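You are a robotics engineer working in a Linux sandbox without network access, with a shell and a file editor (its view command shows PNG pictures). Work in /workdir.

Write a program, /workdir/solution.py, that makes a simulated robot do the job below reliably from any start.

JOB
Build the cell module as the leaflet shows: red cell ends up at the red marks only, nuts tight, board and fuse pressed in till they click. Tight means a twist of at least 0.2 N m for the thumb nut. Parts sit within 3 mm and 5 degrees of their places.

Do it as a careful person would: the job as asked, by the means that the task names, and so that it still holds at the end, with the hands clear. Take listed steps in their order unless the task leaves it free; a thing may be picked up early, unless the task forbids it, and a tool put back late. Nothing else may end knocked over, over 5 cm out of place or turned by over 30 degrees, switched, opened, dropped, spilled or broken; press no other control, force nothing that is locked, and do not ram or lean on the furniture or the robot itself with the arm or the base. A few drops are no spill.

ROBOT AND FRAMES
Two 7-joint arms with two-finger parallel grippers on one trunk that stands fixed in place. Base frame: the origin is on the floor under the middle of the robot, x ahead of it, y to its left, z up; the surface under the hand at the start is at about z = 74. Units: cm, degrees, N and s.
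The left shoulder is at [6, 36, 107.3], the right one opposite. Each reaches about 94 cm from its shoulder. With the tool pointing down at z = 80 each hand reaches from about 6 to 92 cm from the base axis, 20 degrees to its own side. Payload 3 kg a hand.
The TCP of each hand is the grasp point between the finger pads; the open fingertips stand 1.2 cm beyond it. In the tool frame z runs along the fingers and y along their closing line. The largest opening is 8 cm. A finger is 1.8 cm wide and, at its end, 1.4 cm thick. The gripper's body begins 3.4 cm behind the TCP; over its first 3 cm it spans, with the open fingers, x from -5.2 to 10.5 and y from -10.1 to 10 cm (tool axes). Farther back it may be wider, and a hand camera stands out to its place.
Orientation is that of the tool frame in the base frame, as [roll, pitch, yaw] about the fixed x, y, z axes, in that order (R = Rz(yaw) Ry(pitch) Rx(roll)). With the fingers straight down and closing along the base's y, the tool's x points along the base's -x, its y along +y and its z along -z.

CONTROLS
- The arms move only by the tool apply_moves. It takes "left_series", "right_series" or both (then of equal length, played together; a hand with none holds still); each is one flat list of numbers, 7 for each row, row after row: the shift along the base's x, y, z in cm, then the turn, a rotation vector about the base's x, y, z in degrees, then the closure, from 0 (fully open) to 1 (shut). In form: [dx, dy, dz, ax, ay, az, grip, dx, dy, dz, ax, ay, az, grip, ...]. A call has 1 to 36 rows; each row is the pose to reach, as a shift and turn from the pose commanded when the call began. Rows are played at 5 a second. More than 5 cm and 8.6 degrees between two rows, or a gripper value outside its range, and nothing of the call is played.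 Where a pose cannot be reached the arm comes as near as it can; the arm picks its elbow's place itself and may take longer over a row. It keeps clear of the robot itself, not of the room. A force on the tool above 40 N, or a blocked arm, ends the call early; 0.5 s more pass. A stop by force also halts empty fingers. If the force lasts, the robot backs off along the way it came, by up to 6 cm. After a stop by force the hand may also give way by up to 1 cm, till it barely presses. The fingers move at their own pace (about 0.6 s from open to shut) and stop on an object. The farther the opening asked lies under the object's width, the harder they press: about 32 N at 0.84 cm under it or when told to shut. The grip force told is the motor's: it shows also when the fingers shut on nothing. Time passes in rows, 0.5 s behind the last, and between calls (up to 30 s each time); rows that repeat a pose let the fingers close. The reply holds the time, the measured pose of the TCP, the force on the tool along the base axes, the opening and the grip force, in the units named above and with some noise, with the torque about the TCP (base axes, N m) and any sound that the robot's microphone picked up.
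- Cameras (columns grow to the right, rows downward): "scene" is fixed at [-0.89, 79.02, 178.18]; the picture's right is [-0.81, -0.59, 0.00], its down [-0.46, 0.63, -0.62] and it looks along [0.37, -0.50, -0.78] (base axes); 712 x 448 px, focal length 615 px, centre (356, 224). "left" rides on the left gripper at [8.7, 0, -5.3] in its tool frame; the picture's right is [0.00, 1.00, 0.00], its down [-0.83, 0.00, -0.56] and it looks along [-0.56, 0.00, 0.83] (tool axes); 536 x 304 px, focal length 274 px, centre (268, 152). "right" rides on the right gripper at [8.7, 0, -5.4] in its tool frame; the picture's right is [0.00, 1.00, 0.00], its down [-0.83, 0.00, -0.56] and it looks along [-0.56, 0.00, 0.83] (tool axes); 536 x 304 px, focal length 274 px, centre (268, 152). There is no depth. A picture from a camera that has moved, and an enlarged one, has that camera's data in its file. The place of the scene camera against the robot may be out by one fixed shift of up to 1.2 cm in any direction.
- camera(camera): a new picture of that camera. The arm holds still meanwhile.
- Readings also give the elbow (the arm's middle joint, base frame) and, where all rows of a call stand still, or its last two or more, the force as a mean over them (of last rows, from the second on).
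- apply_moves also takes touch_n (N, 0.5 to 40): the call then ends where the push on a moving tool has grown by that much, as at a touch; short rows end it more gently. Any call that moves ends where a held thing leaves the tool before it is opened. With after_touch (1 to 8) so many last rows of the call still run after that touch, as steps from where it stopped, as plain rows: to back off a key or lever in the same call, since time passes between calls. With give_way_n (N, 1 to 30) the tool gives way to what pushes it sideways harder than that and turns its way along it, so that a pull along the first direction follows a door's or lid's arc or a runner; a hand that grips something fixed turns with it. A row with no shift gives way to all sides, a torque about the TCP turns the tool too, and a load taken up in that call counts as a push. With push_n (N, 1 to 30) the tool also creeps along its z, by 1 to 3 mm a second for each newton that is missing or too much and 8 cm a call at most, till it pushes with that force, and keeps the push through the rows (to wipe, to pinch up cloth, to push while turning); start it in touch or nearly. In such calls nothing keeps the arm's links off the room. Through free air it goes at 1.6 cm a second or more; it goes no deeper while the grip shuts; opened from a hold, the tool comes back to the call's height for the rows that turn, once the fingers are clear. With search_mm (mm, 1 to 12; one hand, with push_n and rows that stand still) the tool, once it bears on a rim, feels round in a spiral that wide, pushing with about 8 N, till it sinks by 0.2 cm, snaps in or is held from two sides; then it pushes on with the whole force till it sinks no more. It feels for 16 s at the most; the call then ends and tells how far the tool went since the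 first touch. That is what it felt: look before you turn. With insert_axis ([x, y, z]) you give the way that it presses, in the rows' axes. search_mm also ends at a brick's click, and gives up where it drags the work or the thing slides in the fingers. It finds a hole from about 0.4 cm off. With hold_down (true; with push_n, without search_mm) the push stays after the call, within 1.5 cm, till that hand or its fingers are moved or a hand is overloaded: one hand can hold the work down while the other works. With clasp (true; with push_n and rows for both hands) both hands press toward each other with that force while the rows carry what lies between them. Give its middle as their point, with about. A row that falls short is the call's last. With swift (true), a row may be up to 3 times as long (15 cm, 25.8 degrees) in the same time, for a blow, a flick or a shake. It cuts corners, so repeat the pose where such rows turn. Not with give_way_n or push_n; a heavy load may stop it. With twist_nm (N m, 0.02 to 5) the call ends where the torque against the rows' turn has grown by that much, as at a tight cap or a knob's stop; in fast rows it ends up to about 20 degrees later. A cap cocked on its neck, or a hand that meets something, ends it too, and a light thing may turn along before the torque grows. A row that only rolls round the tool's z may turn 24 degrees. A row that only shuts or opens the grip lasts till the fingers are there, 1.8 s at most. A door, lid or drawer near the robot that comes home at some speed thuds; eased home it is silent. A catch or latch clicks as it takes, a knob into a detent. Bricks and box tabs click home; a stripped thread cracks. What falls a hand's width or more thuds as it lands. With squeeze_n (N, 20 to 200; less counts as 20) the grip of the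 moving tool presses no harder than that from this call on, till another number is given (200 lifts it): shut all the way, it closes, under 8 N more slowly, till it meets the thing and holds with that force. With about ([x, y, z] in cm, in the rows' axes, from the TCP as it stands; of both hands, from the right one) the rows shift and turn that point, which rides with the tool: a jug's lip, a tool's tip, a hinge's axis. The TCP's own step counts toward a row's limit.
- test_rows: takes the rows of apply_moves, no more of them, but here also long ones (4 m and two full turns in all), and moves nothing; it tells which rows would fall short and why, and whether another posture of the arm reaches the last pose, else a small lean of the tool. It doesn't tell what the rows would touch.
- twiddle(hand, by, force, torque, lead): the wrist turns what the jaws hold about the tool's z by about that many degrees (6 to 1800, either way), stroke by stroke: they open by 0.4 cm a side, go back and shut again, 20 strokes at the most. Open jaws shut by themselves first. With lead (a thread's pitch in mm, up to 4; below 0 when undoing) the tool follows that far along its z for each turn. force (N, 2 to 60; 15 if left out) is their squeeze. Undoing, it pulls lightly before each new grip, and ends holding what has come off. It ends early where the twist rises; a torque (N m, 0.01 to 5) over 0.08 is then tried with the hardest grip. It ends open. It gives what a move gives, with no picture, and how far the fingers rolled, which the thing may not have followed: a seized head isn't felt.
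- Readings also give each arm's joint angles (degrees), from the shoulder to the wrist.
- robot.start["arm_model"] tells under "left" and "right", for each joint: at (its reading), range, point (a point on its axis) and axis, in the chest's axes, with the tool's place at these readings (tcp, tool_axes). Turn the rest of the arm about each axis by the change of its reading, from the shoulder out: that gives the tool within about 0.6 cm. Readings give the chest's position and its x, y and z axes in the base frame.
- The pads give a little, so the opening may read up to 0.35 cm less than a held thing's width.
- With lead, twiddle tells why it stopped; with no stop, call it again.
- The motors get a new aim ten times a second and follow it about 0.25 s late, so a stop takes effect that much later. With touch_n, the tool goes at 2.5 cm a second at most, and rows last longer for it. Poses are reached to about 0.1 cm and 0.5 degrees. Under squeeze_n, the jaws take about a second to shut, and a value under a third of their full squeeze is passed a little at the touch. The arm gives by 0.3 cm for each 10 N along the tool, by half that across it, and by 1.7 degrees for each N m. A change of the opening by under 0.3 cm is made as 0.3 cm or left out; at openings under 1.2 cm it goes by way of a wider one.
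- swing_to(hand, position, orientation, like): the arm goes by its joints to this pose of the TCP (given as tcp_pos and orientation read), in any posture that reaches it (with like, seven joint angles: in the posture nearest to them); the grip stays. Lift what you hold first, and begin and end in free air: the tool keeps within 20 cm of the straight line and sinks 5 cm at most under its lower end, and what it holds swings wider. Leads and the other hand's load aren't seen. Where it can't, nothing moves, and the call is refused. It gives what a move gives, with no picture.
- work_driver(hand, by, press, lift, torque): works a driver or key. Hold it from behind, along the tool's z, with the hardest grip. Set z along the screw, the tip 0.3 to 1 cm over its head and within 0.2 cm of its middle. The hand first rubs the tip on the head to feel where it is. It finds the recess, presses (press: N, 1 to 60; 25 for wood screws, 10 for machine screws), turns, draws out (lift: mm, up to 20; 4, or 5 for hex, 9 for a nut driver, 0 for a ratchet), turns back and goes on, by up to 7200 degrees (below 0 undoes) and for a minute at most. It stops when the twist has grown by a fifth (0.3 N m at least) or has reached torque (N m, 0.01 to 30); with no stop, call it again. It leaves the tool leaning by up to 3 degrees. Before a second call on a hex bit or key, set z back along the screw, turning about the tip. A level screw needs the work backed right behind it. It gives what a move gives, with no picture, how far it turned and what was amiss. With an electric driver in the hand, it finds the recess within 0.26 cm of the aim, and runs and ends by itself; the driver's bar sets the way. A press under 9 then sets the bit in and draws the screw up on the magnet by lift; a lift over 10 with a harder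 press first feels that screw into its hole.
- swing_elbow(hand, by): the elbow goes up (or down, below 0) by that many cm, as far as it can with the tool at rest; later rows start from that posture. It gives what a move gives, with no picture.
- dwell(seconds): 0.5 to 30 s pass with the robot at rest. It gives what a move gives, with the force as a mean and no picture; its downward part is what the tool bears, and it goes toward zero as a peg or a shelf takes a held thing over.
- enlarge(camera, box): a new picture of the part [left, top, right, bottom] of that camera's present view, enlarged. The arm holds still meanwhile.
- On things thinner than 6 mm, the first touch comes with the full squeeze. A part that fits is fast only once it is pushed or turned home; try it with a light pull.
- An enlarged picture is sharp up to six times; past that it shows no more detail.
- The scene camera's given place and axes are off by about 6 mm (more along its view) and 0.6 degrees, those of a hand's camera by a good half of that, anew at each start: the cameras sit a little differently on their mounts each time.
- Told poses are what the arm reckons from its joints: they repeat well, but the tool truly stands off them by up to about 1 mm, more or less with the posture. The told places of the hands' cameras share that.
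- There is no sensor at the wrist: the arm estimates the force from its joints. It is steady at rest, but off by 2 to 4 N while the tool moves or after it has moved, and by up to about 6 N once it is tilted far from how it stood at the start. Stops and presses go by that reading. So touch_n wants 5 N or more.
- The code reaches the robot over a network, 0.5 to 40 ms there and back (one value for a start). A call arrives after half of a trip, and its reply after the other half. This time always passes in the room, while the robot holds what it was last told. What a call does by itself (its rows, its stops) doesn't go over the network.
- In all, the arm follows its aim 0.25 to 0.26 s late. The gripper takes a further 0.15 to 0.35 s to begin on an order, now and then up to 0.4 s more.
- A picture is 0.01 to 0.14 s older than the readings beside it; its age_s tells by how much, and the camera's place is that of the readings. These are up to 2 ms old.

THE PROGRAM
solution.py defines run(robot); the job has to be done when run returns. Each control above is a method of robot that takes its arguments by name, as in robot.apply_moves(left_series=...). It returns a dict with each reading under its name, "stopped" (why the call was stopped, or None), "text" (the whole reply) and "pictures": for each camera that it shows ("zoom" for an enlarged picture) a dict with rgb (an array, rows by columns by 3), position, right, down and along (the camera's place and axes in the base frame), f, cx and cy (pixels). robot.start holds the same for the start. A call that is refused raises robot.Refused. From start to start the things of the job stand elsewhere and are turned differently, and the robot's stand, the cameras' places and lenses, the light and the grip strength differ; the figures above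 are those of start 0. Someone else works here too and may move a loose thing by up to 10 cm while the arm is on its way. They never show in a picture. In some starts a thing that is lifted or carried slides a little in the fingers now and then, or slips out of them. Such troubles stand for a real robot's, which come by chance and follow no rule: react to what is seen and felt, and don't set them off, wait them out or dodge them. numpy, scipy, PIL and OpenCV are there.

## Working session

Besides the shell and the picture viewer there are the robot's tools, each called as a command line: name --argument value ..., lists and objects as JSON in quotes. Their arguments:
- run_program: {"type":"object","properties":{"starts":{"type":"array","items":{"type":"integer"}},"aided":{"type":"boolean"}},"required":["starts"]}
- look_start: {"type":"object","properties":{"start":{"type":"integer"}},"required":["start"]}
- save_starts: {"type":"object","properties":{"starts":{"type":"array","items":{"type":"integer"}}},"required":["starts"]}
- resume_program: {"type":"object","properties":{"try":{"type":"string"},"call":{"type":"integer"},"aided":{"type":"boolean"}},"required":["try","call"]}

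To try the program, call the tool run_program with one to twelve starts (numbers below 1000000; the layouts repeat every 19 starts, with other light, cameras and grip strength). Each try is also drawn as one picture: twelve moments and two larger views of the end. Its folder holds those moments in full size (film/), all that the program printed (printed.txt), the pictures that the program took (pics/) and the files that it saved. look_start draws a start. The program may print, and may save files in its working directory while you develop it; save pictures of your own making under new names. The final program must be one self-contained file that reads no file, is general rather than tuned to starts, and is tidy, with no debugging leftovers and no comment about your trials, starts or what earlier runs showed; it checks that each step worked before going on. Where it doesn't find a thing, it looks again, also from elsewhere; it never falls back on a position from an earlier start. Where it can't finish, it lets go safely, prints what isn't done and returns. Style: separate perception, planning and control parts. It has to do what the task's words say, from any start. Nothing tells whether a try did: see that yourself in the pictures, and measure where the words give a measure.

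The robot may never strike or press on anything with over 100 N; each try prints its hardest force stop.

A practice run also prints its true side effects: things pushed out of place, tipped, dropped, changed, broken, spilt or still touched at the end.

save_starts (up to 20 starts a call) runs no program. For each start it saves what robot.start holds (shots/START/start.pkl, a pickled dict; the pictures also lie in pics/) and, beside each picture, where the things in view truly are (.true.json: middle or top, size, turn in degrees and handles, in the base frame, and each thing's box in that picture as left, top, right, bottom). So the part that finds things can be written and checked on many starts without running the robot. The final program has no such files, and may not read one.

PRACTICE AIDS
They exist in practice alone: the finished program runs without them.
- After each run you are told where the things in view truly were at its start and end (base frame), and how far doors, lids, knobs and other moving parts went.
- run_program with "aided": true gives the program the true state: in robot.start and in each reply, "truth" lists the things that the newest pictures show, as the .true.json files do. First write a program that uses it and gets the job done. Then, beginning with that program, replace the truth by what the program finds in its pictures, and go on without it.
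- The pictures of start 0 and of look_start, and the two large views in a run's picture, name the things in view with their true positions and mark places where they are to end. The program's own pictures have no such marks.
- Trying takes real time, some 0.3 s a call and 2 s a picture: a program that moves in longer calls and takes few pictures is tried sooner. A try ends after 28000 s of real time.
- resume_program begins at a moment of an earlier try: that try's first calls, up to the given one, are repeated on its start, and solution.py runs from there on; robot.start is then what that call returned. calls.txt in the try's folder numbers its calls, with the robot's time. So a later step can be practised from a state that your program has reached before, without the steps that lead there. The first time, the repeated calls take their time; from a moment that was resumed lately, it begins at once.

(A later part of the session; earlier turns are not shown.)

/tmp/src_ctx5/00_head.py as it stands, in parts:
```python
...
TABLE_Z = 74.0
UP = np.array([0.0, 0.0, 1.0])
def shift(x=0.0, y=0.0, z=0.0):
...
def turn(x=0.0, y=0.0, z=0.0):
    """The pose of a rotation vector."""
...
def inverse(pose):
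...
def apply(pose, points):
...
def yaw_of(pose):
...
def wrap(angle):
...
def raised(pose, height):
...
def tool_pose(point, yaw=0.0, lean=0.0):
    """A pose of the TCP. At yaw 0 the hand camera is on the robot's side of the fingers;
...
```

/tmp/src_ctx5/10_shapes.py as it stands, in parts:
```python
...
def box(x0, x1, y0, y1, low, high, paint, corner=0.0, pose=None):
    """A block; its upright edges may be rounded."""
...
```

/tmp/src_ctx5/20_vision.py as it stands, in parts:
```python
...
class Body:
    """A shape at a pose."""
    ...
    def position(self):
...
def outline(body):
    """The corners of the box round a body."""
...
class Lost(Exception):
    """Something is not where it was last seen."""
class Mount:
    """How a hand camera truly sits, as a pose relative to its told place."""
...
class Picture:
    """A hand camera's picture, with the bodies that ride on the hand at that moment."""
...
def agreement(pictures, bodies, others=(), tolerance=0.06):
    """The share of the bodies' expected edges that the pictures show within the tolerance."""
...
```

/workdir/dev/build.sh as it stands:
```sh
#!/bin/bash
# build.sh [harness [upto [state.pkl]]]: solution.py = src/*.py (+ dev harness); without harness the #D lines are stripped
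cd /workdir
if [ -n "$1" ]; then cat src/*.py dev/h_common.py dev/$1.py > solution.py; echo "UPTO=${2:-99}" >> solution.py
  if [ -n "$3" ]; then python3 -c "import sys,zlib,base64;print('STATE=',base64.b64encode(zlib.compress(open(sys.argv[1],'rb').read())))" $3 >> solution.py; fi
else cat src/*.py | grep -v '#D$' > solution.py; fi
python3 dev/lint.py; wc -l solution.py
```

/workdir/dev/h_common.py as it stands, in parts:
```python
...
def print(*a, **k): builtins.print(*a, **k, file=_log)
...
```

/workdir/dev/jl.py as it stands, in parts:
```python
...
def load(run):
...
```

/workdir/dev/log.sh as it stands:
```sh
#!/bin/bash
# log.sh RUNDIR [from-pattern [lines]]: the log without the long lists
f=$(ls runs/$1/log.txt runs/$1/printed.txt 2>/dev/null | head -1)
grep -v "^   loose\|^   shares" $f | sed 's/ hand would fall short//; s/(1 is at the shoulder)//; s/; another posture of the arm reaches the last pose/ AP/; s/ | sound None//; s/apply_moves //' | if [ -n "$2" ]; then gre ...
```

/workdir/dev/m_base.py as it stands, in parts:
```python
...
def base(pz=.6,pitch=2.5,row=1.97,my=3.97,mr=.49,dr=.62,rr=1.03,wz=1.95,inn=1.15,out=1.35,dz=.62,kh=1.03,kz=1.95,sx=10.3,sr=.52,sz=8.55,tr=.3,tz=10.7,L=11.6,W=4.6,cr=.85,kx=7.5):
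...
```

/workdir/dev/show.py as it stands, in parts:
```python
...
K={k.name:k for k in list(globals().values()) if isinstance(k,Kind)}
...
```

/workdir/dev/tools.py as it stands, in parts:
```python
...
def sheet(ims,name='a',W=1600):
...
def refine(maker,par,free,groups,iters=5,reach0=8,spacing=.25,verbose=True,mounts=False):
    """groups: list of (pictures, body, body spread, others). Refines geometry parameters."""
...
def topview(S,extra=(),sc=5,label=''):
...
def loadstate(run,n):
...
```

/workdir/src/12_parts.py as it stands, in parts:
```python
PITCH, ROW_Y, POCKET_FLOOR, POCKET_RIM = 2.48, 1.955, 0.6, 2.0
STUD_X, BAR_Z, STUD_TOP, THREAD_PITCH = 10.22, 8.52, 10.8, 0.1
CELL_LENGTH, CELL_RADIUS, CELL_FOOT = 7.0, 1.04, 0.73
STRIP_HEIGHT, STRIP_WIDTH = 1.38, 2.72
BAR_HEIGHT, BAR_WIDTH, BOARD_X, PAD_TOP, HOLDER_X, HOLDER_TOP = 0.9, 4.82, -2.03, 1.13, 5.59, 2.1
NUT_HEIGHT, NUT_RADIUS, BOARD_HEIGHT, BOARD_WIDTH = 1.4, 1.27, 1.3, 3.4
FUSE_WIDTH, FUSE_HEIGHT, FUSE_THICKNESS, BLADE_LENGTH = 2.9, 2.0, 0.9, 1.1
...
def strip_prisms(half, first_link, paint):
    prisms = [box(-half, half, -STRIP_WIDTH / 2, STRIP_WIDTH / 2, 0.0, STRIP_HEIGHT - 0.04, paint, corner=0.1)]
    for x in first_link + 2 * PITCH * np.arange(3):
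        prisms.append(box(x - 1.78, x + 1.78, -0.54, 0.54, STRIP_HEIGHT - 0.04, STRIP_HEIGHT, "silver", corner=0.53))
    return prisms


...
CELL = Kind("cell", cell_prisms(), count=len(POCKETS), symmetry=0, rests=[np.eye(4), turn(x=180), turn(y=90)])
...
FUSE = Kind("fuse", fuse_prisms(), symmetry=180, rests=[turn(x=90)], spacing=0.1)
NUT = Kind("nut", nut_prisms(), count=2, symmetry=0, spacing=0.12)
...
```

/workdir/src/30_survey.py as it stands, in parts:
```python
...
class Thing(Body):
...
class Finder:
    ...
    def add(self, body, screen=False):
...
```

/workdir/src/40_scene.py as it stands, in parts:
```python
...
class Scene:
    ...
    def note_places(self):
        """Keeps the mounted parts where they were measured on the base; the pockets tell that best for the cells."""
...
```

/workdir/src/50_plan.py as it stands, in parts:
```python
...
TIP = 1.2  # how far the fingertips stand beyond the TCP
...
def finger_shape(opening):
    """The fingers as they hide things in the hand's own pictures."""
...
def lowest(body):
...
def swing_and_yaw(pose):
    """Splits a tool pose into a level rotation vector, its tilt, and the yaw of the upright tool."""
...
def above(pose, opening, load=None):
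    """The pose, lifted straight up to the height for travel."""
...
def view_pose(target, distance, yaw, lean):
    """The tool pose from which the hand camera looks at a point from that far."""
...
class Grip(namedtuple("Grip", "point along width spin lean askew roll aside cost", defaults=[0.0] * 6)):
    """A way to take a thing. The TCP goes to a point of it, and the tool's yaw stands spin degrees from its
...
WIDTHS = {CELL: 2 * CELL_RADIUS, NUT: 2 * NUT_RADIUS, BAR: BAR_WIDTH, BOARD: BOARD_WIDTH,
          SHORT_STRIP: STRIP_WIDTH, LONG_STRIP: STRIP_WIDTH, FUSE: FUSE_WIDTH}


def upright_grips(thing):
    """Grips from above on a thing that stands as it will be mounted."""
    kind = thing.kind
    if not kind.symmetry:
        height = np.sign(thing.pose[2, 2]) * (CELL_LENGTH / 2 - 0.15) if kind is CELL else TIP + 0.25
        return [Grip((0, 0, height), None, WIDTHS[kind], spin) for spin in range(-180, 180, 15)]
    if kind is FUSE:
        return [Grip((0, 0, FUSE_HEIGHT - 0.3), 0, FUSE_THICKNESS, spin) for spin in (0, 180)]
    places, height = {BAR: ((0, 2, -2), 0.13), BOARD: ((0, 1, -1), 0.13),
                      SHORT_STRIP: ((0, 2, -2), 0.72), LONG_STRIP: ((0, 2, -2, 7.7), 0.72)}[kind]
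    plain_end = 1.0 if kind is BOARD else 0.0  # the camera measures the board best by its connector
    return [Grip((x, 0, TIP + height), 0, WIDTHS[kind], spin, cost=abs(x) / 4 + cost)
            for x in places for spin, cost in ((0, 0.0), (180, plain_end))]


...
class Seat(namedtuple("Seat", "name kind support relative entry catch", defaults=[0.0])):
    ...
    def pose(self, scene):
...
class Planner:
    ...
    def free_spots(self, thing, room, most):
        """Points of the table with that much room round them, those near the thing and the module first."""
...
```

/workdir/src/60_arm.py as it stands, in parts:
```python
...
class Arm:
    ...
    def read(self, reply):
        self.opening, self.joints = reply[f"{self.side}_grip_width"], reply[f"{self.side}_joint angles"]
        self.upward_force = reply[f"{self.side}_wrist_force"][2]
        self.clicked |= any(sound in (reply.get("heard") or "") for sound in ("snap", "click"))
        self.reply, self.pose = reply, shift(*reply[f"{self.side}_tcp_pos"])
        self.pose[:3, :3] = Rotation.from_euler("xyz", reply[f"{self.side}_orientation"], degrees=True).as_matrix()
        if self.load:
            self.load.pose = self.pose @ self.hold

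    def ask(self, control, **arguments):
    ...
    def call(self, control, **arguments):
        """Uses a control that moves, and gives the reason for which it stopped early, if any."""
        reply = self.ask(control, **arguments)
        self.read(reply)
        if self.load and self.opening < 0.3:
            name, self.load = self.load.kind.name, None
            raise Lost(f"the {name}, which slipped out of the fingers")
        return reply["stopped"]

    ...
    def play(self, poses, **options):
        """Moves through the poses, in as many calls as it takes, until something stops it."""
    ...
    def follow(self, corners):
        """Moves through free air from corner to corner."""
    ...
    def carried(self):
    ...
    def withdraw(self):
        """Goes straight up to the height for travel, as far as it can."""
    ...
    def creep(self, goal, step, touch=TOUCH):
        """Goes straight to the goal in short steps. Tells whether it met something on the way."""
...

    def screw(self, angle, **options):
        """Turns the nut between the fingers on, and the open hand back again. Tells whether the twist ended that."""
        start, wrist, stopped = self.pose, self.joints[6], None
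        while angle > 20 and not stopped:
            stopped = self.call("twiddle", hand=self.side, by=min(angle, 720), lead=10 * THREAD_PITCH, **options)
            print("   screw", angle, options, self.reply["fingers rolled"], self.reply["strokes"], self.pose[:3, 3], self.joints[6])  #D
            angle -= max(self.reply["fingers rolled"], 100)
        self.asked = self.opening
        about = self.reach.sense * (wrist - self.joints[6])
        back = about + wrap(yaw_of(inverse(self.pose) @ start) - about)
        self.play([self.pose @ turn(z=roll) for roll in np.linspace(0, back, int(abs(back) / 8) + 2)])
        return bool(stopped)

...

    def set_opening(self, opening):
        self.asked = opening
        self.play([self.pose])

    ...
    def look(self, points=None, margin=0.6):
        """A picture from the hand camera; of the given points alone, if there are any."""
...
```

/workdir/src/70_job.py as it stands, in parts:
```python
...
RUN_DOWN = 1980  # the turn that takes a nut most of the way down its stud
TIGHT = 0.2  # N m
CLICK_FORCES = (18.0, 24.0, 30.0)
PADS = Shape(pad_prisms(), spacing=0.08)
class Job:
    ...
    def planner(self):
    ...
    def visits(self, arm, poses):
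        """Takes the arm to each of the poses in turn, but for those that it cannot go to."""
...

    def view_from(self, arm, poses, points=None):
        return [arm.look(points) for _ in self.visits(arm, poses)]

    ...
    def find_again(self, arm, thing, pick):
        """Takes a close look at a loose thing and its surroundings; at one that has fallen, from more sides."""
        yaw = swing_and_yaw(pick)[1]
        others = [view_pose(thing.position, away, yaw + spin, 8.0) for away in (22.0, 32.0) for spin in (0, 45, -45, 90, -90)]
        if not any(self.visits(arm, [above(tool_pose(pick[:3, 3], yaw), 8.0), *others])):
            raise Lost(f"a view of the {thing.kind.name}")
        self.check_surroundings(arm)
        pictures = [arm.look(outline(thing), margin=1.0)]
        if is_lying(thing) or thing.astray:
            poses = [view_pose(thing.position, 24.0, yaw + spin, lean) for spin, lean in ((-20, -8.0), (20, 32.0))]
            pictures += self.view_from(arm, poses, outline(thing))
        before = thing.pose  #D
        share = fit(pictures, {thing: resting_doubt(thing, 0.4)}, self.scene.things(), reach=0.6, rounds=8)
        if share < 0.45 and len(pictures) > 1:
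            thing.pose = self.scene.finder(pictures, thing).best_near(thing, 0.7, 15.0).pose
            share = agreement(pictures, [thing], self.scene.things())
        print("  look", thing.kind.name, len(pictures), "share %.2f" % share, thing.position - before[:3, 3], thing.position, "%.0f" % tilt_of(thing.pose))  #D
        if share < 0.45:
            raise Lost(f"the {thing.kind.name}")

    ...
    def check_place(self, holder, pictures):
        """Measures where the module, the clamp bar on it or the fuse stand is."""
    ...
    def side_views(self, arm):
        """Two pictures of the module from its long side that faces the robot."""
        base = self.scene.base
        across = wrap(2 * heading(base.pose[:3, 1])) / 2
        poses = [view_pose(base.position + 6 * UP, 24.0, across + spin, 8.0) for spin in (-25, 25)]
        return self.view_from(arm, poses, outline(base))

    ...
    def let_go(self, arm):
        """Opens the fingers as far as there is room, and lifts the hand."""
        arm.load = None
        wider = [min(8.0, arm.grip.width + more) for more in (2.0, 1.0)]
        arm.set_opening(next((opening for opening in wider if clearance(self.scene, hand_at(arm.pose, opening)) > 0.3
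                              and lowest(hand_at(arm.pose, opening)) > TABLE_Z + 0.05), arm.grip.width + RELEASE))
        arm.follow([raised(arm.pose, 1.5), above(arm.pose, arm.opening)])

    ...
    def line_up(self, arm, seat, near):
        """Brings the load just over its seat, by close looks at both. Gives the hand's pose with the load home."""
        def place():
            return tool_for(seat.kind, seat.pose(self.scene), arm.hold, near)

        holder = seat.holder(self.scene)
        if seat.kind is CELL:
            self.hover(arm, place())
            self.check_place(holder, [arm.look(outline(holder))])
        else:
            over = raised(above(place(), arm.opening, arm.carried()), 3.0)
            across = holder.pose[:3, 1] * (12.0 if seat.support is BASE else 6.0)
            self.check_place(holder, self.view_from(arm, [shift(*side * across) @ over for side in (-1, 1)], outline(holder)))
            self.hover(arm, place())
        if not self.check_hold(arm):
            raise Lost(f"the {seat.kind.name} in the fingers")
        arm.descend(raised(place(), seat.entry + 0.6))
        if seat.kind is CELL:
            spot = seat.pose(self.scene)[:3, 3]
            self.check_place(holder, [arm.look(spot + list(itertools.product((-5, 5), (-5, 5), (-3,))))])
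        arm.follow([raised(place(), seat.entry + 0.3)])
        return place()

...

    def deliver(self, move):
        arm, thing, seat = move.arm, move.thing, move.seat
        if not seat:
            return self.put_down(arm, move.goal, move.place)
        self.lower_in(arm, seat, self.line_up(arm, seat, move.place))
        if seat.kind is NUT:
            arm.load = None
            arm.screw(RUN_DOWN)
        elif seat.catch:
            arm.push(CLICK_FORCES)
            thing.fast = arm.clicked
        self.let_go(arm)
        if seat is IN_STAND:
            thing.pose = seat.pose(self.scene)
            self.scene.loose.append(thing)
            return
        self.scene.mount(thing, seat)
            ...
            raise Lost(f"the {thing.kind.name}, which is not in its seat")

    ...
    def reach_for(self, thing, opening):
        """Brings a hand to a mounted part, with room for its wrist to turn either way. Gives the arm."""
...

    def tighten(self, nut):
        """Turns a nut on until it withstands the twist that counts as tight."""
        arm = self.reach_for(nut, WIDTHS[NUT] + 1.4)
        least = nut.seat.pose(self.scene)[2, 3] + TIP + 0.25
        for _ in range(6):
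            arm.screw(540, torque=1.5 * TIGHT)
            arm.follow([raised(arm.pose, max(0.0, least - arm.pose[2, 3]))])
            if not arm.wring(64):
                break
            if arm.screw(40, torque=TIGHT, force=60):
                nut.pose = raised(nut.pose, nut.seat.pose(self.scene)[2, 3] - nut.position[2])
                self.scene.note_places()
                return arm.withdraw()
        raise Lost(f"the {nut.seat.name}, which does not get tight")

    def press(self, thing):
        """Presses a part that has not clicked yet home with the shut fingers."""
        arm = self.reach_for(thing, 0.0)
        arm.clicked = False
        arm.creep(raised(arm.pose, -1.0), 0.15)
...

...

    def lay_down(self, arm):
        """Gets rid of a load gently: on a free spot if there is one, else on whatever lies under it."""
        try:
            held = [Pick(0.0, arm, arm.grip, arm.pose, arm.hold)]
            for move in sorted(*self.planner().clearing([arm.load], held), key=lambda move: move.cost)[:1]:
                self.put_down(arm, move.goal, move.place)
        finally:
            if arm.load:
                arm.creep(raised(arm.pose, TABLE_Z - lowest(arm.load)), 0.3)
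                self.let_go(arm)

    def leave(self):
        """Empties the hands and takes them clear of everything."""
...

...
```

```bash
cd /workdir; W=200 dev/log.sh 036_start3 "== 13" 14; echo; W=200 dev/log.sh 036_start18 "== 13" 14; echo;  W=200 dev/log.sh 036_start8 "== 13" 14; sed -n 9,66p dev/tools.py; python3 dev/show.py 036_start3 1.5 74
```

```text
== 13  blue strip call 418 real 397
  strange 0.0  [74]  look short strip 1 share 0.59 [ 0.04 -0.05  0.01] [ 33.61 -44.43  74.  ] 0
  gripped right 0.0 [0.  0.  1.9] (0, 2.72, 0, 0.0, 0.0, 0.0, 0.0, 0.0) [0.05 0.   5.1 ]
Looking again for the short strip.
== recover 1 call 431
== 13  blue strip call 456 real 428
  strange 0.0  [75]  look short strip 1 share 0.58 [ 0.01 -0.04 -0.01] [ 33.57 -44.42  73.99] 0
  gripped right 0.0 [2.  0.  1.9] (0, 2.72, 0, 0.0, 0.0, 0.0, 0.0, 0.5) [-0.03  0.02  5.11]
Looking again for the short strip.
== recover 2 call 466
== 13  blue strip call 491 real 467
   call 492 test: right: row 5, 6 (row 5: joint 4 at its end ; short by 5.2 cm and 0.0 degrees AP)
   call 493 test: right: row 5, 6 (row 5: joint 4 at its end ; short by 5.1 cm and 0.0 degrees AP)
   call 494 test: right: row 6, 7 (row 6: the arm would meet the robot's body; short by 5.5 cm and 0.0 degrees AP)
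  strange 0.0  [76]  look short strip 1 share 0.55 [ 0.03 -0.09 -0.01] [ 33.59 -44.44  73.97] 0

== 13  blue strip call 454 real 440
  strange 0.0  [76]  look short strip 1 share 0.45 [ 0.04 -0.05 -0.  ] [ 47.56 -42.76  74.  ] 0
Looking again for the short strip.
== recover 1 call 461
== 13  blue strip call 483 real 477
  strange 0.0  [77]  look short strip 1 share 0.54 [ 0.02 -0.03 -0.02] [ 47.57 -42.75  73.98] 0
  gripped right 2.68 [-2.   0.   1.9] (0, 2.72, 0, 0.0, 0.0, 0.0, 0.0, 0.5) [ 0.06  0.04 -0.01]
  [78]  place base 1 1.00 [-0.04 -0.03  0.    0.    0.   -0.08]
  [79]  hold 0.80 [0.01 0.02 0.01] [0.02 0.21 0.02]
  seat False -0.09 [0.0, -0.4, 1.8] [0.01 0.02]
  [80]  inspect 2 0.90 [ 0.01 -0.01 -0.04 -0.19  0.09  0.02]
== 14  orange strip call 511 real 496
  strange 0.0  [81]  look long strip 1 share 0.96 [ 0.06 -0.03 -0.04] [ 49.07 -30.55  73.95] 0
  gripped right 2.68 [7.7 0.  1.9] (0, 2.72, 180, 0.0, 0.0, 0.0, 0.0, 1.925) [-0.06 -0.04  0.01]
  [82]  place base 1 0.92 [-0.01  0.03  0.02 -0.    0.   -0.11]

== 13  blue strip call 522 real 485
  strange 0.0  [77]  look short strip 1 share 0.52 [ 0.01  0.08 -0.02] [ 44.95 -35.03  74.01] 0
  gripped right 0.0 [0.  0.  1.9] (0, 2.72, 0, 0.0, 0.0, 0.0, 0.0, 0.0) [ 0.01 -0.04 -0.06]
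Looking again for the short strip.
== recover 1 call 535
== 13  blue strip call 560 real 527
  strange 0.0  [78]  look short strip 1 share 0.54 [-0.06  0.07 -0.02] [ 44.84 -43.45  74.06] 0
  gripped right 2.66 [0.  0.  1.9] (0, 2.72, 0, 0.0, 0.0, 0.0, 0.0, 0.0) [0.   0.04 0.  ]
  [79]  place base 1 0.92 [ 0.05 -0.05 -0.    0.   -0.   -0.32]
  [80]  hold 0.86 [-0.02 -0.    0.35] [-0.    0.11 -0.05]
  seat False -0.01 [0.2, -0.3, 1.3] [ 0.03 -0.02]
  [81]  inspect 2 0.91 [ 0.   -0.02  0.   -0.6  -0.13  0.05]
== 14  orange strip call 588 real 546
  strange 0.0  [82]  look long strip 1 share 0.96 [ 0.04  0.06 -0.  ] [ 41.98 -19.95  73.96] 0
  gripped right 2.66 [7.7 0.  1.9] (0, 2.72, 0, 0.0, 0.0, 0.0, 0.0, 1.925) [0.02 0.06 0.01]
def draw(pic,bodies,others=(),sc=2,crop=True,rot=True,gamma=0.75):
    im=cv2.resize(pic.rgb[...,::-1],None,fx=sc,fy=sc,interpolation=cv2.INTER_CUBIC)
    im=(255*(im/255.)**gamma).astype(np.uint8);al=[]
    for b in bodies:
        e=Edges(pic,b,[*bodies,*others]);e.match(3);er=e.errors()[0];px,_=e.locate();al.append(px)
        for p,f,r in zip(px,e.found,er):
            cv2.circle(im,(int(p[0]*sc),int(p[1]*sc)),1,(0,255,0) if f and abs(r)<1.2 else (255,0,255),-1)
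    al=np.vstack(al)
    if crop and len(al):
        a=np.maximum(0,(al.min(0)-12)*sc).astype(int);b=((al.max(0)+12)*sc).astype(int);im=im[a[1]:b[1],a[0]:b[0]]
    return im[::-1,::-1].copy() if rot else im
def sheet(ims,name='a',W=1600):
    rows=[];row=[];w=0
    for im in ims:
        if row and w+im.shape[1]>W: rows.append(row);row=[];w=0
        row.append(im);w+=im.shape[1]
    rows.append(row);W=max(sum(i.shape[1] for i in r) for r in rows);out=[]
    for r in rows:
        H=max(i.shape[0] for i in r);M=np.zeros((H,W,3),np.uint8);x=0
        for i in r: M[:i.shape[0],x:x+i.shape[1]]=i;x+=i.shape[1]
        out.append(M)
    cv2.imwrite(f'/workdir/v/{name}.png',np.vstack(out))
def ortho(pic,pose,xr,yr,s=40,gamma=0.65):
    xs=np.arange(xr[0],xr[1],1/s);ys=np.arange(yr[1],yr[0],-1/s);X,Y=np.meshgrid(xs,ys)
    uv=(pic.project(apply(pose,np.stack([X,Y,0*X],-1)))-.5).astype(np.float32)
    im=cv2.remap(pic.rgb[...,::-1].copy(),uv[...,0],uv[...,1],cv2.INTER_CUBIC);im=(255*(im/255.)**gamma).astype(np.uint8)
    for x in range(int(np.ceil(xr[0])),int(xr[1])+1):
        cv2.putText(im,str(x),(int((x-xr[0])*s)-4,10),0,.35,(0,255,255),1)
        for y in range(int(np.ceil(yr[0])),int(yr[1])+1): cv2.drawMarker(im,(int(round((x-xr[0])*s)),int(round((yr[1]-y)*s))),(0,255,255),0,5)
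    for y in range(int(np.ceil(yr[0])),int(yr[1])+1): cv2.putText(im,str(y),(0,int((yr[1]-y)*s)+4),0,.35,(0,255,255),1)
    return im
def refine(maker,par,free,groups,iters=5,reach0=8,spacing=.25,verbose=True,mounts=False):
    """groups: list of (pictures, body, body spread, others). Refines geometry parameters."""
    def pts(sh,ref):
        out=[]
        for (s,e,*_),(s0,e0,*_) in zip(sh.edges,ref.edges):
            n=max(1,round(length(e0-s0)/spacing));out.append(s+(e-s)*((np.arange(n)+.5)/n)[:,None])
        return np.vstack(out)
    for it in range(iters):
        sh=Shape(maker(**par),spacing);D=[(pts(Shape(maker(**{**par,k:par[k]+1e-3}),spacing),sh)-sh.points)/1e-3 for k in free]
        mts=list({id(p.mount):p.mount for g in groups for p in g[0]}.values()) if mounts else [];reach=max(2.5,reach0*0.65**it);n=len(free)+6*len(groups)+6*len(mts);S=[];Er=[];W=[]
        pri=np.concatenate([np.full(len(free),1/.3**2)]+[1/np.square(g[2]) for g in groups]+[1/np.square([.5]*3+[.5]*3) for m in mts])
        for gi,(pics,b,sp,oth) in enumerate(groups):
            b.shape=sh
            for p in pics:
                e=Edges(p,b,oth);e.match(reach);er,jb,jc=e.errors();J=np.zeros((len(er),n))
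                for k in range(len(free)): J[:,k]=(jb[:,:3]*D[k][e.index]).sum(1)
                if mts: J[:,len(free)+6*len(groups)+6*mts.index(p.mount):][:,:6]=jc
                J[:,len(free)+6*gi:][:,:6]=jb;S.append(J);Er.append(er);W.append(e.found*e.trust)
        J=np.vstack(S);er=np.concatenate(Er);w0=np.concatenate(W);x=np.zeros(n)
        for soft in(1,.6,.4,.3,.3):
            w=w0/(1+((er-J@x)/(soft*reach))**2)**2;x=np.linalg.solve(J.T@(J*w[:,None])+np.diag(pri),J.T@(w*er))
        for k,m in enumerate(mts): m.pose=nudged(m.pose,x[len(free)+6*len(groups)+6*k:][:6])
        for k,name in enumerate(free): par[name]+=x[k]
        for gi,g in enumerate(groups): g[1].pose=nudged(g[1].pose,x[len(free)+6*gi:][:6])
    sh=Shape(maker(**par),spacing)
    for g in groups: g[1].shape=sh
    if verbose: print({k:round(float(v),3) for k,v in par.items()},'med err',np.median(np.abs(er-J@x)[w0>0]).round(2))
```

View /workdir/v/a.png

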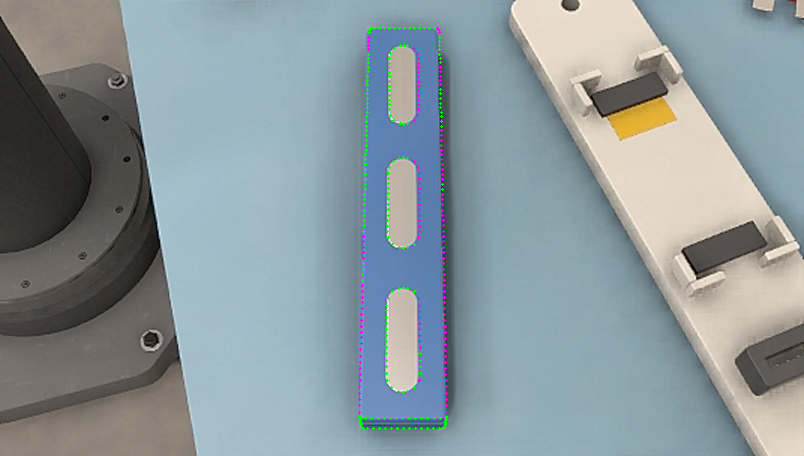

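```bash
cd /workdir; cat > /tmp/r.py <<'EOF'
import sys,re;sys.argv=['x']
__name__='m';exec(open('/workdir/dev/show.py').read())
for nm,first,paint,half in (('short strip',-2*PITCH,'blue',7.55),('long strip',-1.5*PITCH,'orange',8.8)):
    G=[];seen=set()
    for f in sorted(glob.glob('runs/036_*/log.txt')):
        for m in re.finditer(r'\[(\d+)\]  look '+nm,open(f).read()):
            run=f.split('/')[1]
            if run in seen: continue
            seen.add(run)
            d=pickle.load(open(f'runs/{run}/fit{int(m[1]):03d}.pkl','rb'));pics=[]
            for c in d['pics']:
                mm=Mount();mm.pose=c['mount'];pics.append(Picture(c,mm,[Body(finger_shape(round(c['open'],1)),c['tool'])]))
            G.append((pics,Thing(K[nm],d['free'][0][2]),[.3,.3,.02,.1,.1,2],[]))
    def maker(half,w,lw,ll,h,lh):
        P=[box(-half,half,-w,w,0.,h,paint,corner=.1)]
        for x in first+2*PITCH*np.arange(3): P.append(box(x-ll,x+ll,-lw,lw,h,h+lh,'silver',corner=lw-.01))
        return P
    print(nm,len(G),[round(agreement(g[0],[g[1]]),2) for g in G])
    par=dict(half=half,w=1.36,lw=.54,ll=1.78,h=1.34,lh=.04)
    refine(maker,par,['half','w','lw','ll'],G,iters=4,reach0=4,spacing=.2)
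    print([round(agreement(g[0],[g[1]]),2) for g in G])
EOF
python3 /tmp/r.py
```

```text
short strip 8 [np.float64(0.55), np.float64(0.57), np.float64(0.45), np.float64(0.59), np.float64(0.56), np.float64(0.54), np.float64(0.53), np.float64(0.52)]
{'half': 7.561, 'w': 1.483, 'lw': 0.521, 'll': 1.771, 'h': 1.34, 'lh': 0.04} med err 0.26
[np.float64(0.62), np.float64(0.73), np.float64(0.71), np.float64(0.79), np.float64(0.67), np.float64(0.59), np.float64(0.69), np.float64(0.62)]
long strip 7 [np.float64(0.82), np.float64(0.82), np.float64(0.96), np.float64(0.75), np.float64(0.78), np.float64(0.81), np.float64(0.96)]
{'half': 8.775, 'w': 1.399, 'lw': 0.518, 'll': 1.775, 'h': 1.34, 'lh': 0.04} med err 0.45
[np.float64(0.98), np.float64(0.96), np.float64(0.91), np.float64(0.86), np.float64(0.84), np.float64(0.93), np.float64(0.98)]
```

```bash
cd /workdir; for r in 036_start4 036_start7 036_start8 036_start10 036_start15 036_start18 036_start6 042_start7; do echo $r; W=150 dev/log.sh $r "== 15" 200 | grep "^== 1\|felt\|  seat\|hold" | awk '/^==/{printf "\n  %s:", $2; next} {gsub(/\[[0-9]+\]/,""); gsub(/ +/," "); if($1=="hold") printf " hold %s", $2; else if ($1=="seat") printf " seat %s", $3; else {sub(/\[[^]]*\]/,""); printf "%s", $0}}' | tr '\n' ' ' | cut -c1-420; echo; done
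```

```text
036_start4
   15: hold 0.96 seat 0.06   16: hold 0.92 seat 0.54   17: hold 0.85 seat 0.57   16:   18: hold 0.56   18: hold 0.95 seat 0.24   19: hold 0.56   19: hold 0.94 seat 0.55

036_start7
   15: hold 0.82 seat 0.05   16: hold 0.90 seat 0.55   17: hold 0.91 seat 0.59   16:   18: hold 0.73   18: hold 0.84 seat 0.26   19: hold 0.99 seat 0.97 felt 0.31  [0.05 0.36]

036_start8
   15: hold 0.84 seat 0.92 felt -0.02  [-0.11 -0.06]   16: hold 0.94 seat 0.51   17: hold 0.81 seat 0.60   16:   18: hold 0.51 hold 0.56   18:   18: hold 0.75 seat 0.25   19: hold 0.74   19: hold 1.00 seat 0.56

036_start10
   15:   15: hold 0.66 seat 0.06   16: hold 0.93 seat 0.56   17: hold 0.94 seat 0.56   16:   18:   18: hold 0.45 hold 0.34   18: hold 1.00 seat 0.18   19: hold 0.97 seat 0.50

036_start15
   15: hold 0.88 seat 0.11   16: hold 0.93 seat 0.56   17: hold 0.92 seat 0.61   16:   18: hold 0.97 seat 0.21   19: hold 0.96   19: hold 1.00 seat 0.52

036_start18
   15: hold 0.91 seat 0.01   16: hold 0.94 seat 0.55   17: hold 0.85 seat 0.65   16:   18: hold 0.88   18: hold 0.94 seat 0.23   19: hold 0.98 seat 0.56

036_start6
   15: hold 0.75 seat 0.01   16: hold 0.87 seat 0.54   17: hold 0.76 seat 0.61   16:   18: hold 0.86 seat 0.22   19: hold 0.18 hold 0.18   19:

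042_start7
```

```bash
cd /workdir; python3 - <<'EOF'
import sys;sys.path.insert(0,'/workdir/dev');from ed import *
sub('12','STRIP_HEIGHT, STRIP_WIDTH = 1.38, 2.72','STRIP_HEIGHT, STRIP_WIDTH = 1.38, 2.78')
sub('12','x + 1.78, -0.54, 0.54, STRIP_HEIGHT - 0.04, STRIP_HEIGHT, "silver", corner=0.53)','x + 1.78, -0.52, 0.52, STRIP_HEIGHT - 0.04, STRIP_HEIGHT, "silver", corner=0.51)')
sub('60','''        self.read(reply)
        if self.load and self.opening < 0.3:''','''        self.read(reply)
        if self.load and "left the tool" in (reply["stopped"] or ""):
            self.read(self.ask("dwell", seconds=1.0))
        if self.load and self.opening < 0.3:''')
sub('60','''        self.upward_force = reply[f"{self.side}_wrist_force"][2]
''','''        self.upward_force, self.squeeze = reply[f"{self.side}_wrist_force"][2], reply[f"{self.side}_finger_force"]
''')
cut('60','    def screw(self','    def set_opening','''    def screw(self, angle):
        """Turns the nut between the fingers on, lightly, and the open hand back again."""
        start, wrist, stopped = self.pose, self.joints[6], None
        while angle > 20 and not stopped:
            stopped = self.call("twiddle", hand=self.side, by=min(angle, 720), lead=10 * THREAD_PITCH)
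            print("   screw", angle, self.reply["fingers rolled"], self.reply["strokes"], self.pose[:3, 3], self.joints[6])  #D
            angle -= max(self.reply["fingers rolled"], 100)
        self.asked = self.opening
        about = self.reach.sense * (wrist - self.joints[6])
        back = about + wrap(yaw_of(inverse(self.pose) @ start) - about)
        self.play([self.pose @ turn(z=roll) for roll in np.linspace(0, back, int(abs(back) / 8) + 2)])

    def wring(self, middle, angle, press=0.0, **options):
        """One stroke on a nut with the hardest grip, while the fingertips press what lies under it down.
        Gives the grip's force, and whether the twist ended the stroke."""
        opening = self.asked
        self.follow([middle @ turn(z=-angle / 2)])
        if press:
            self.creep(raised(self.pose, -0.8), 0.1)
            self.play([self.pose] * 8, push_n=press)
        self.set_opening(0.0)
        gripped, force = self.opening > NUT_RADIUS, self.squeeze
        stopped = gripped and self.play([self.pose @ turn(z=roll) for roll in np.arange(4.0, angle + 1, 4.0)], **options)
        print("   wring", angle, press, options, force, self.opening, bool(stopped), self.reply[self.side + "_wrist_force"])  #D
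        self.set_opening(opening)
        if not gripped:
            raise Lost("the nut")
        return force, bool(stopped)

''')
cut('70','    def tighten(self','    def press(self','''    def tighten(self, nut):
        """Turns a nut on until it withstands the twist that counts as tight, and then gives it some more.
        A weak grip slips soon after that twist; then the bar is pressed down, so that the nut turns further."""
        nut.pose = raised(nut.pose, nut.seat.pose(self.scene)[2, 3] - nut.position[2])
        self.scene.note_places()
        arm = self.reach_for(nut, NUT_OPENING)
        middle, firm = arm.pose, 0
        for _ in range(MOST_STROKES):
            force, resisted = arm.wring(middle, 80, twist_nm=0.9 * TIGHT)
            firm += resisted
            if firm == 2:
                for _ in range(2):
                    arm.wring(middle, 40, twist_nm=1.6 * TIGHT)
                if force < STRONG_GRIP:
                    arm.wring(middle, 32, press=12.0)
                return arm.withdraw()
        raise Lost(f"the {nut.seat.name}, which does not get tight")

''')
sub('70','''TIGHT = 0.2  # N m
''','''NUT_OPENING = WIDTHS[NUT] + 1.0
TIGHT = 0.2  # N m
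MOST_STROKES, STRONG_GRIP = 36, 29.0
''')
sub('70','''            arm.load = None
            arm.screw(RUN_DOWN)
''','''            self.run_down(arm, seat)
''')
sub('70','''    def deliver(self, move):''','''    def run_down(self, arm, seat):
        """Takes a fresh, centred grip on the nut that rests on its stud, and turns it most of the way down."""
        arm.load = None
        arm.set_opening(NUT_OPENING)
        resting = raised(seat.pose(self.scene), seat.catch)
        arm.follow([tool_pose(apply(resting, NUT_GRIP), swing_and_yaw(arm.pose)[1])])
        arm.screw(RUN_DOWN)

    def deliver(self, move):''')
sub('50','''        height = np.sign(thing.pose[2, 2]) * (CELL_LENGTH / 2 - 0.15) if kind is CELL else TIP + 0.25
        return [Grip((0, 0, height), None, WIDTHS[kind], spin) for spin in range(-180, 180, 15)]''','''        point = (0, 0, np.sign(thing.pose[2, 2]) * (CELL_LENGTH / 2 - 0.15)) if kind is CELL else NUT_GRIP
        return [Grip(point, None, WIDTHS[kind], spin) for spin in range(-180, 180, 15)]''')
sub('50','''LONG_STRIP: STRIP_WIDTH, FUSE: FUSE_WIDTH}
''','''LONG_STRIP: STRIP_WIDTH, FUSE: FUSE_WIDTH}
NUT_GRIP = (0, 0, TIP + 0.25)
''')
sub('70','''    def view_from(self, arm, poses, points=None):
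        return [arm.look(points) for _ in self.visits(arm, poses)]''','''    def view_from(self, arm, poses, points=None, most=None):
        return [arm.look(points) for _ in itertools.islice(self.visits(arm, poses), most)]''')
sub('70','''            self.check_place(holder, self.view_from(arm, [shift(*side * across) @ over for side in (-1, 1)], outline(holder)))
''','''            poses = [shift(*part * across) @ over for part in (-1, 1, -0.5, 0.5)] + [over, raised(over, -3.0)]
            self.check_place(holder, self.view_from(arm, poses, outline(holder), most=2))
''')
sub('70','''        poses = [view_pose(base.position + 6 * UP, 24.0, across + spin, 8.0) for spin in (-25, 25)]
        return self.view_from(arm, poses, outline(base))''','''        poses = [view_pose(base.position + 6 * UP, 24.0, across + spin, 8.0) for spin in (-25, 25, 0, -50, 50)]
        return self.view_from(arm, poses, outline(base), most=2)''')
sub('70','''        if share < 0.45 and len(pictures) > 1:''','''        if share < 0.4 and len(pictures) > 1:''')
sub('70','''        if share < 0.45:
            raise Lost(f"the {thing.kind.name}")''','''        if share < 0.4:
            raise Lost(f"the {thing.kind.name}")''')
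cut('70','    def lay_down(self','    def leave(self','''    def lay_down(self, arm):
        """Gets rid of a load gently, on the first free spot of the table that the hand can get over."""
        over = above(arm.pose, arm.opening, arm.carried())
        spots = self.planner().free_spots(arm.load, 4.0, 20)
        if not any(self.visits(arm, [shift(*(spot - arm.load.position[:2])) @ over for spot in spots])):
            raise Lost(f"a free spot for the {arm.load.kind.name}")
        arm.creep(raised(arm.pose, TABLE_Z - lowest(arm.load)), 0.3)
        self.let_go(arm)

''')
EOF
sed -n 92,130p dev/tools.py; ls runs/036_start11/state04*; grep "loose" runs/036_start11/log.txt | tail -1 | cut -c1-600
```

```text
def loadscene(s):
    lo,hi,T=pickle.load(open('/workdir/dev/scenes.pkl','rb'))[s];S=Scene();S.set_table(lo,hi)
    K={k.name:k for k in globals().values() if isinstance(k,Kind)}
    for n,p in T:
        t=Thing(K[n],p);a={'leaflet':'leaflet','base':'base','tray':'tray','fuse stand':'stand'}.get(n)
        if a: setattr(S,a,t)
        else: S.loose.append(t)
    return S
def topview(S,extra=(),sc=5,label=''):
    lo,hi=S.low-3,S.high+3;im=np.full((int((hi[0]-lo[0])*sc),int((hi[1]-lo[1])*sc),3),60,np.uint8)
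    px=lambda p:np.int32(np.round(np.column_stack([(hi[1]-p[:,1])*sc,(hi[0]-p[:,0])*sc])*8))
    cv2.fillConvexPoly(im,px(np.array([[S.low[0],S.low[1]],[S.low[0],S.high[1]],[S.high[0],S.high[1]],[S.high[0],S.low[1]]])),(162,135,102),shift=3)
    L=[]
    for t in S.things():
        for p in t.shape.prisms:
            c=apply(t.pose@p.pose,[(*o,z) for o in p.outline for z in(p.low,p.high)]);L.append((c[:,2].max(),c,p.paint))
    for _,c,pa in sorted(L,key=lambda x:x[0]): cv2.fillConvexPoly(im,cv2.convexHull(px(c)),PAINTS[pa][0][::-1],cv2.LINE_AA,3)
    for t in extra:
        for p in t.shape.prisms[:-1]:
            c=apply(t.pose@p.pose,[(*o,z) for o in p.outline for z in(p.low,p.high)]);cv2.polylines(im,[cv2.convexHull(px(c))],True,(0,255,255),1,cv2.LINE_AA,3)
    cv2.putText(im,str(label),(4,16),0,.6,(0,255,255),2);return im
KINDS={k.name:k for k in list(globals().values()) if isinstance(k,Kind)}
def loadstate(run,n):
    st=pickle.load(open(glob.glob(f'/workdir/runs/{run}*/state{n:04d}.pkl')[0],'rb'));S=Scene();T=lambda t:t and Thing(KINDS[t[0]],t[1])
    S.set_table(st['low'],st['high']);S.leaflet,S.base,S.tray,S.stand=map(T,st['fixed']);S.loose=list(map(T,st['loose']))
    N={t.name:t for t in assembly_order(S.base,np.array([6,36,107.]))}
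    for t,n in zip(st['mounted'],st['seats']): S.mount(T(t),N[n])
    return S,st,[N[n] for n in st['order']]
def runpics(run,st,nums):
    out=[]
    for n in nums:
        f=glob.glob(f'/workdir/runs/{run}*/pics/{n:03d}_*.png')[0];a=st['arms'][int('right' in f)];m=Mount();m.pose=a['mount']
        p=loadpic(run,n,m);p.riders=[Body(finger_shape(8.),p.told@inverse(CAMERA))];out.append(p)
    return out
runs/036_start11/state0400.pkl
runs/036_start11/state0427.pkl
runs/036_start11/state0453.pkl
runs/036_start11/state0477.pkl
   loose [('clamp bar', 57.0, -37.4, 74.1, 0), ('long strip', 45.5, -22.8, 74.1, 0), ('short strip', 46.5, -42.0, 74.0, 1), ('cell', 65.9, 0.7, 75.1, 90), ('board', 63.0, -34.9, 74.0, 0), ('fuse', 64.9, -51.3, 74.1, 84), ('nut', 49.3, -2.8, 74.0, 0), ('nut', 44.4, 1.8, 74.0, 0)]
```

```bash
cd /workdir; cat > /tmp/v.py <<'EOF'
exec(open('/workdir/dev/tools.py').read())
S,st,seats=loadstate('036_start11',477)
im=topview(S,sc=7)
f=sorted(glob.glob('runs/036_start11/film/*'));print(len(f),f[-2:])
g=sorted(glob.glob('runs/036_start11/pics/*left.png'))[-3:];print(g)
sheet([im,cv2.imread(g[0])[::-1,::-1]])
EOF
python3 /tmp/v.py
```

```text
12 ['runs/036_start11/film/10_792s.png', 'runs/036_start11/film/11_914s.png']
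['runs/036_start11/pics/695_left.png', 'runs/036_start11/pics/698_left.png', 'runs/036_start11/pics/701_left.png']
```

View /workdir/v/a.png

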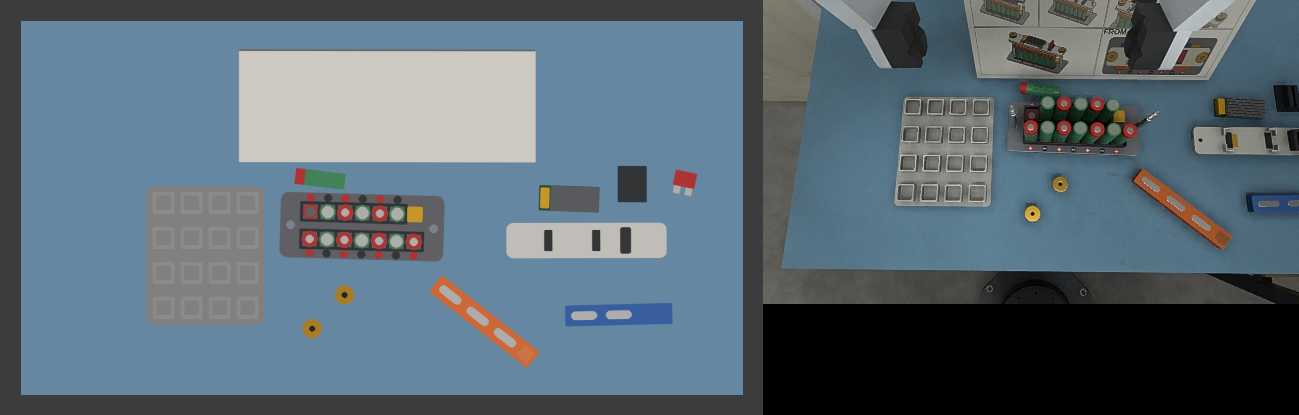

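```bash
cd /workdir
dev/build.sh h2
```

```text
UNDEFINED PRE in run 2261
2281 solution.py
```

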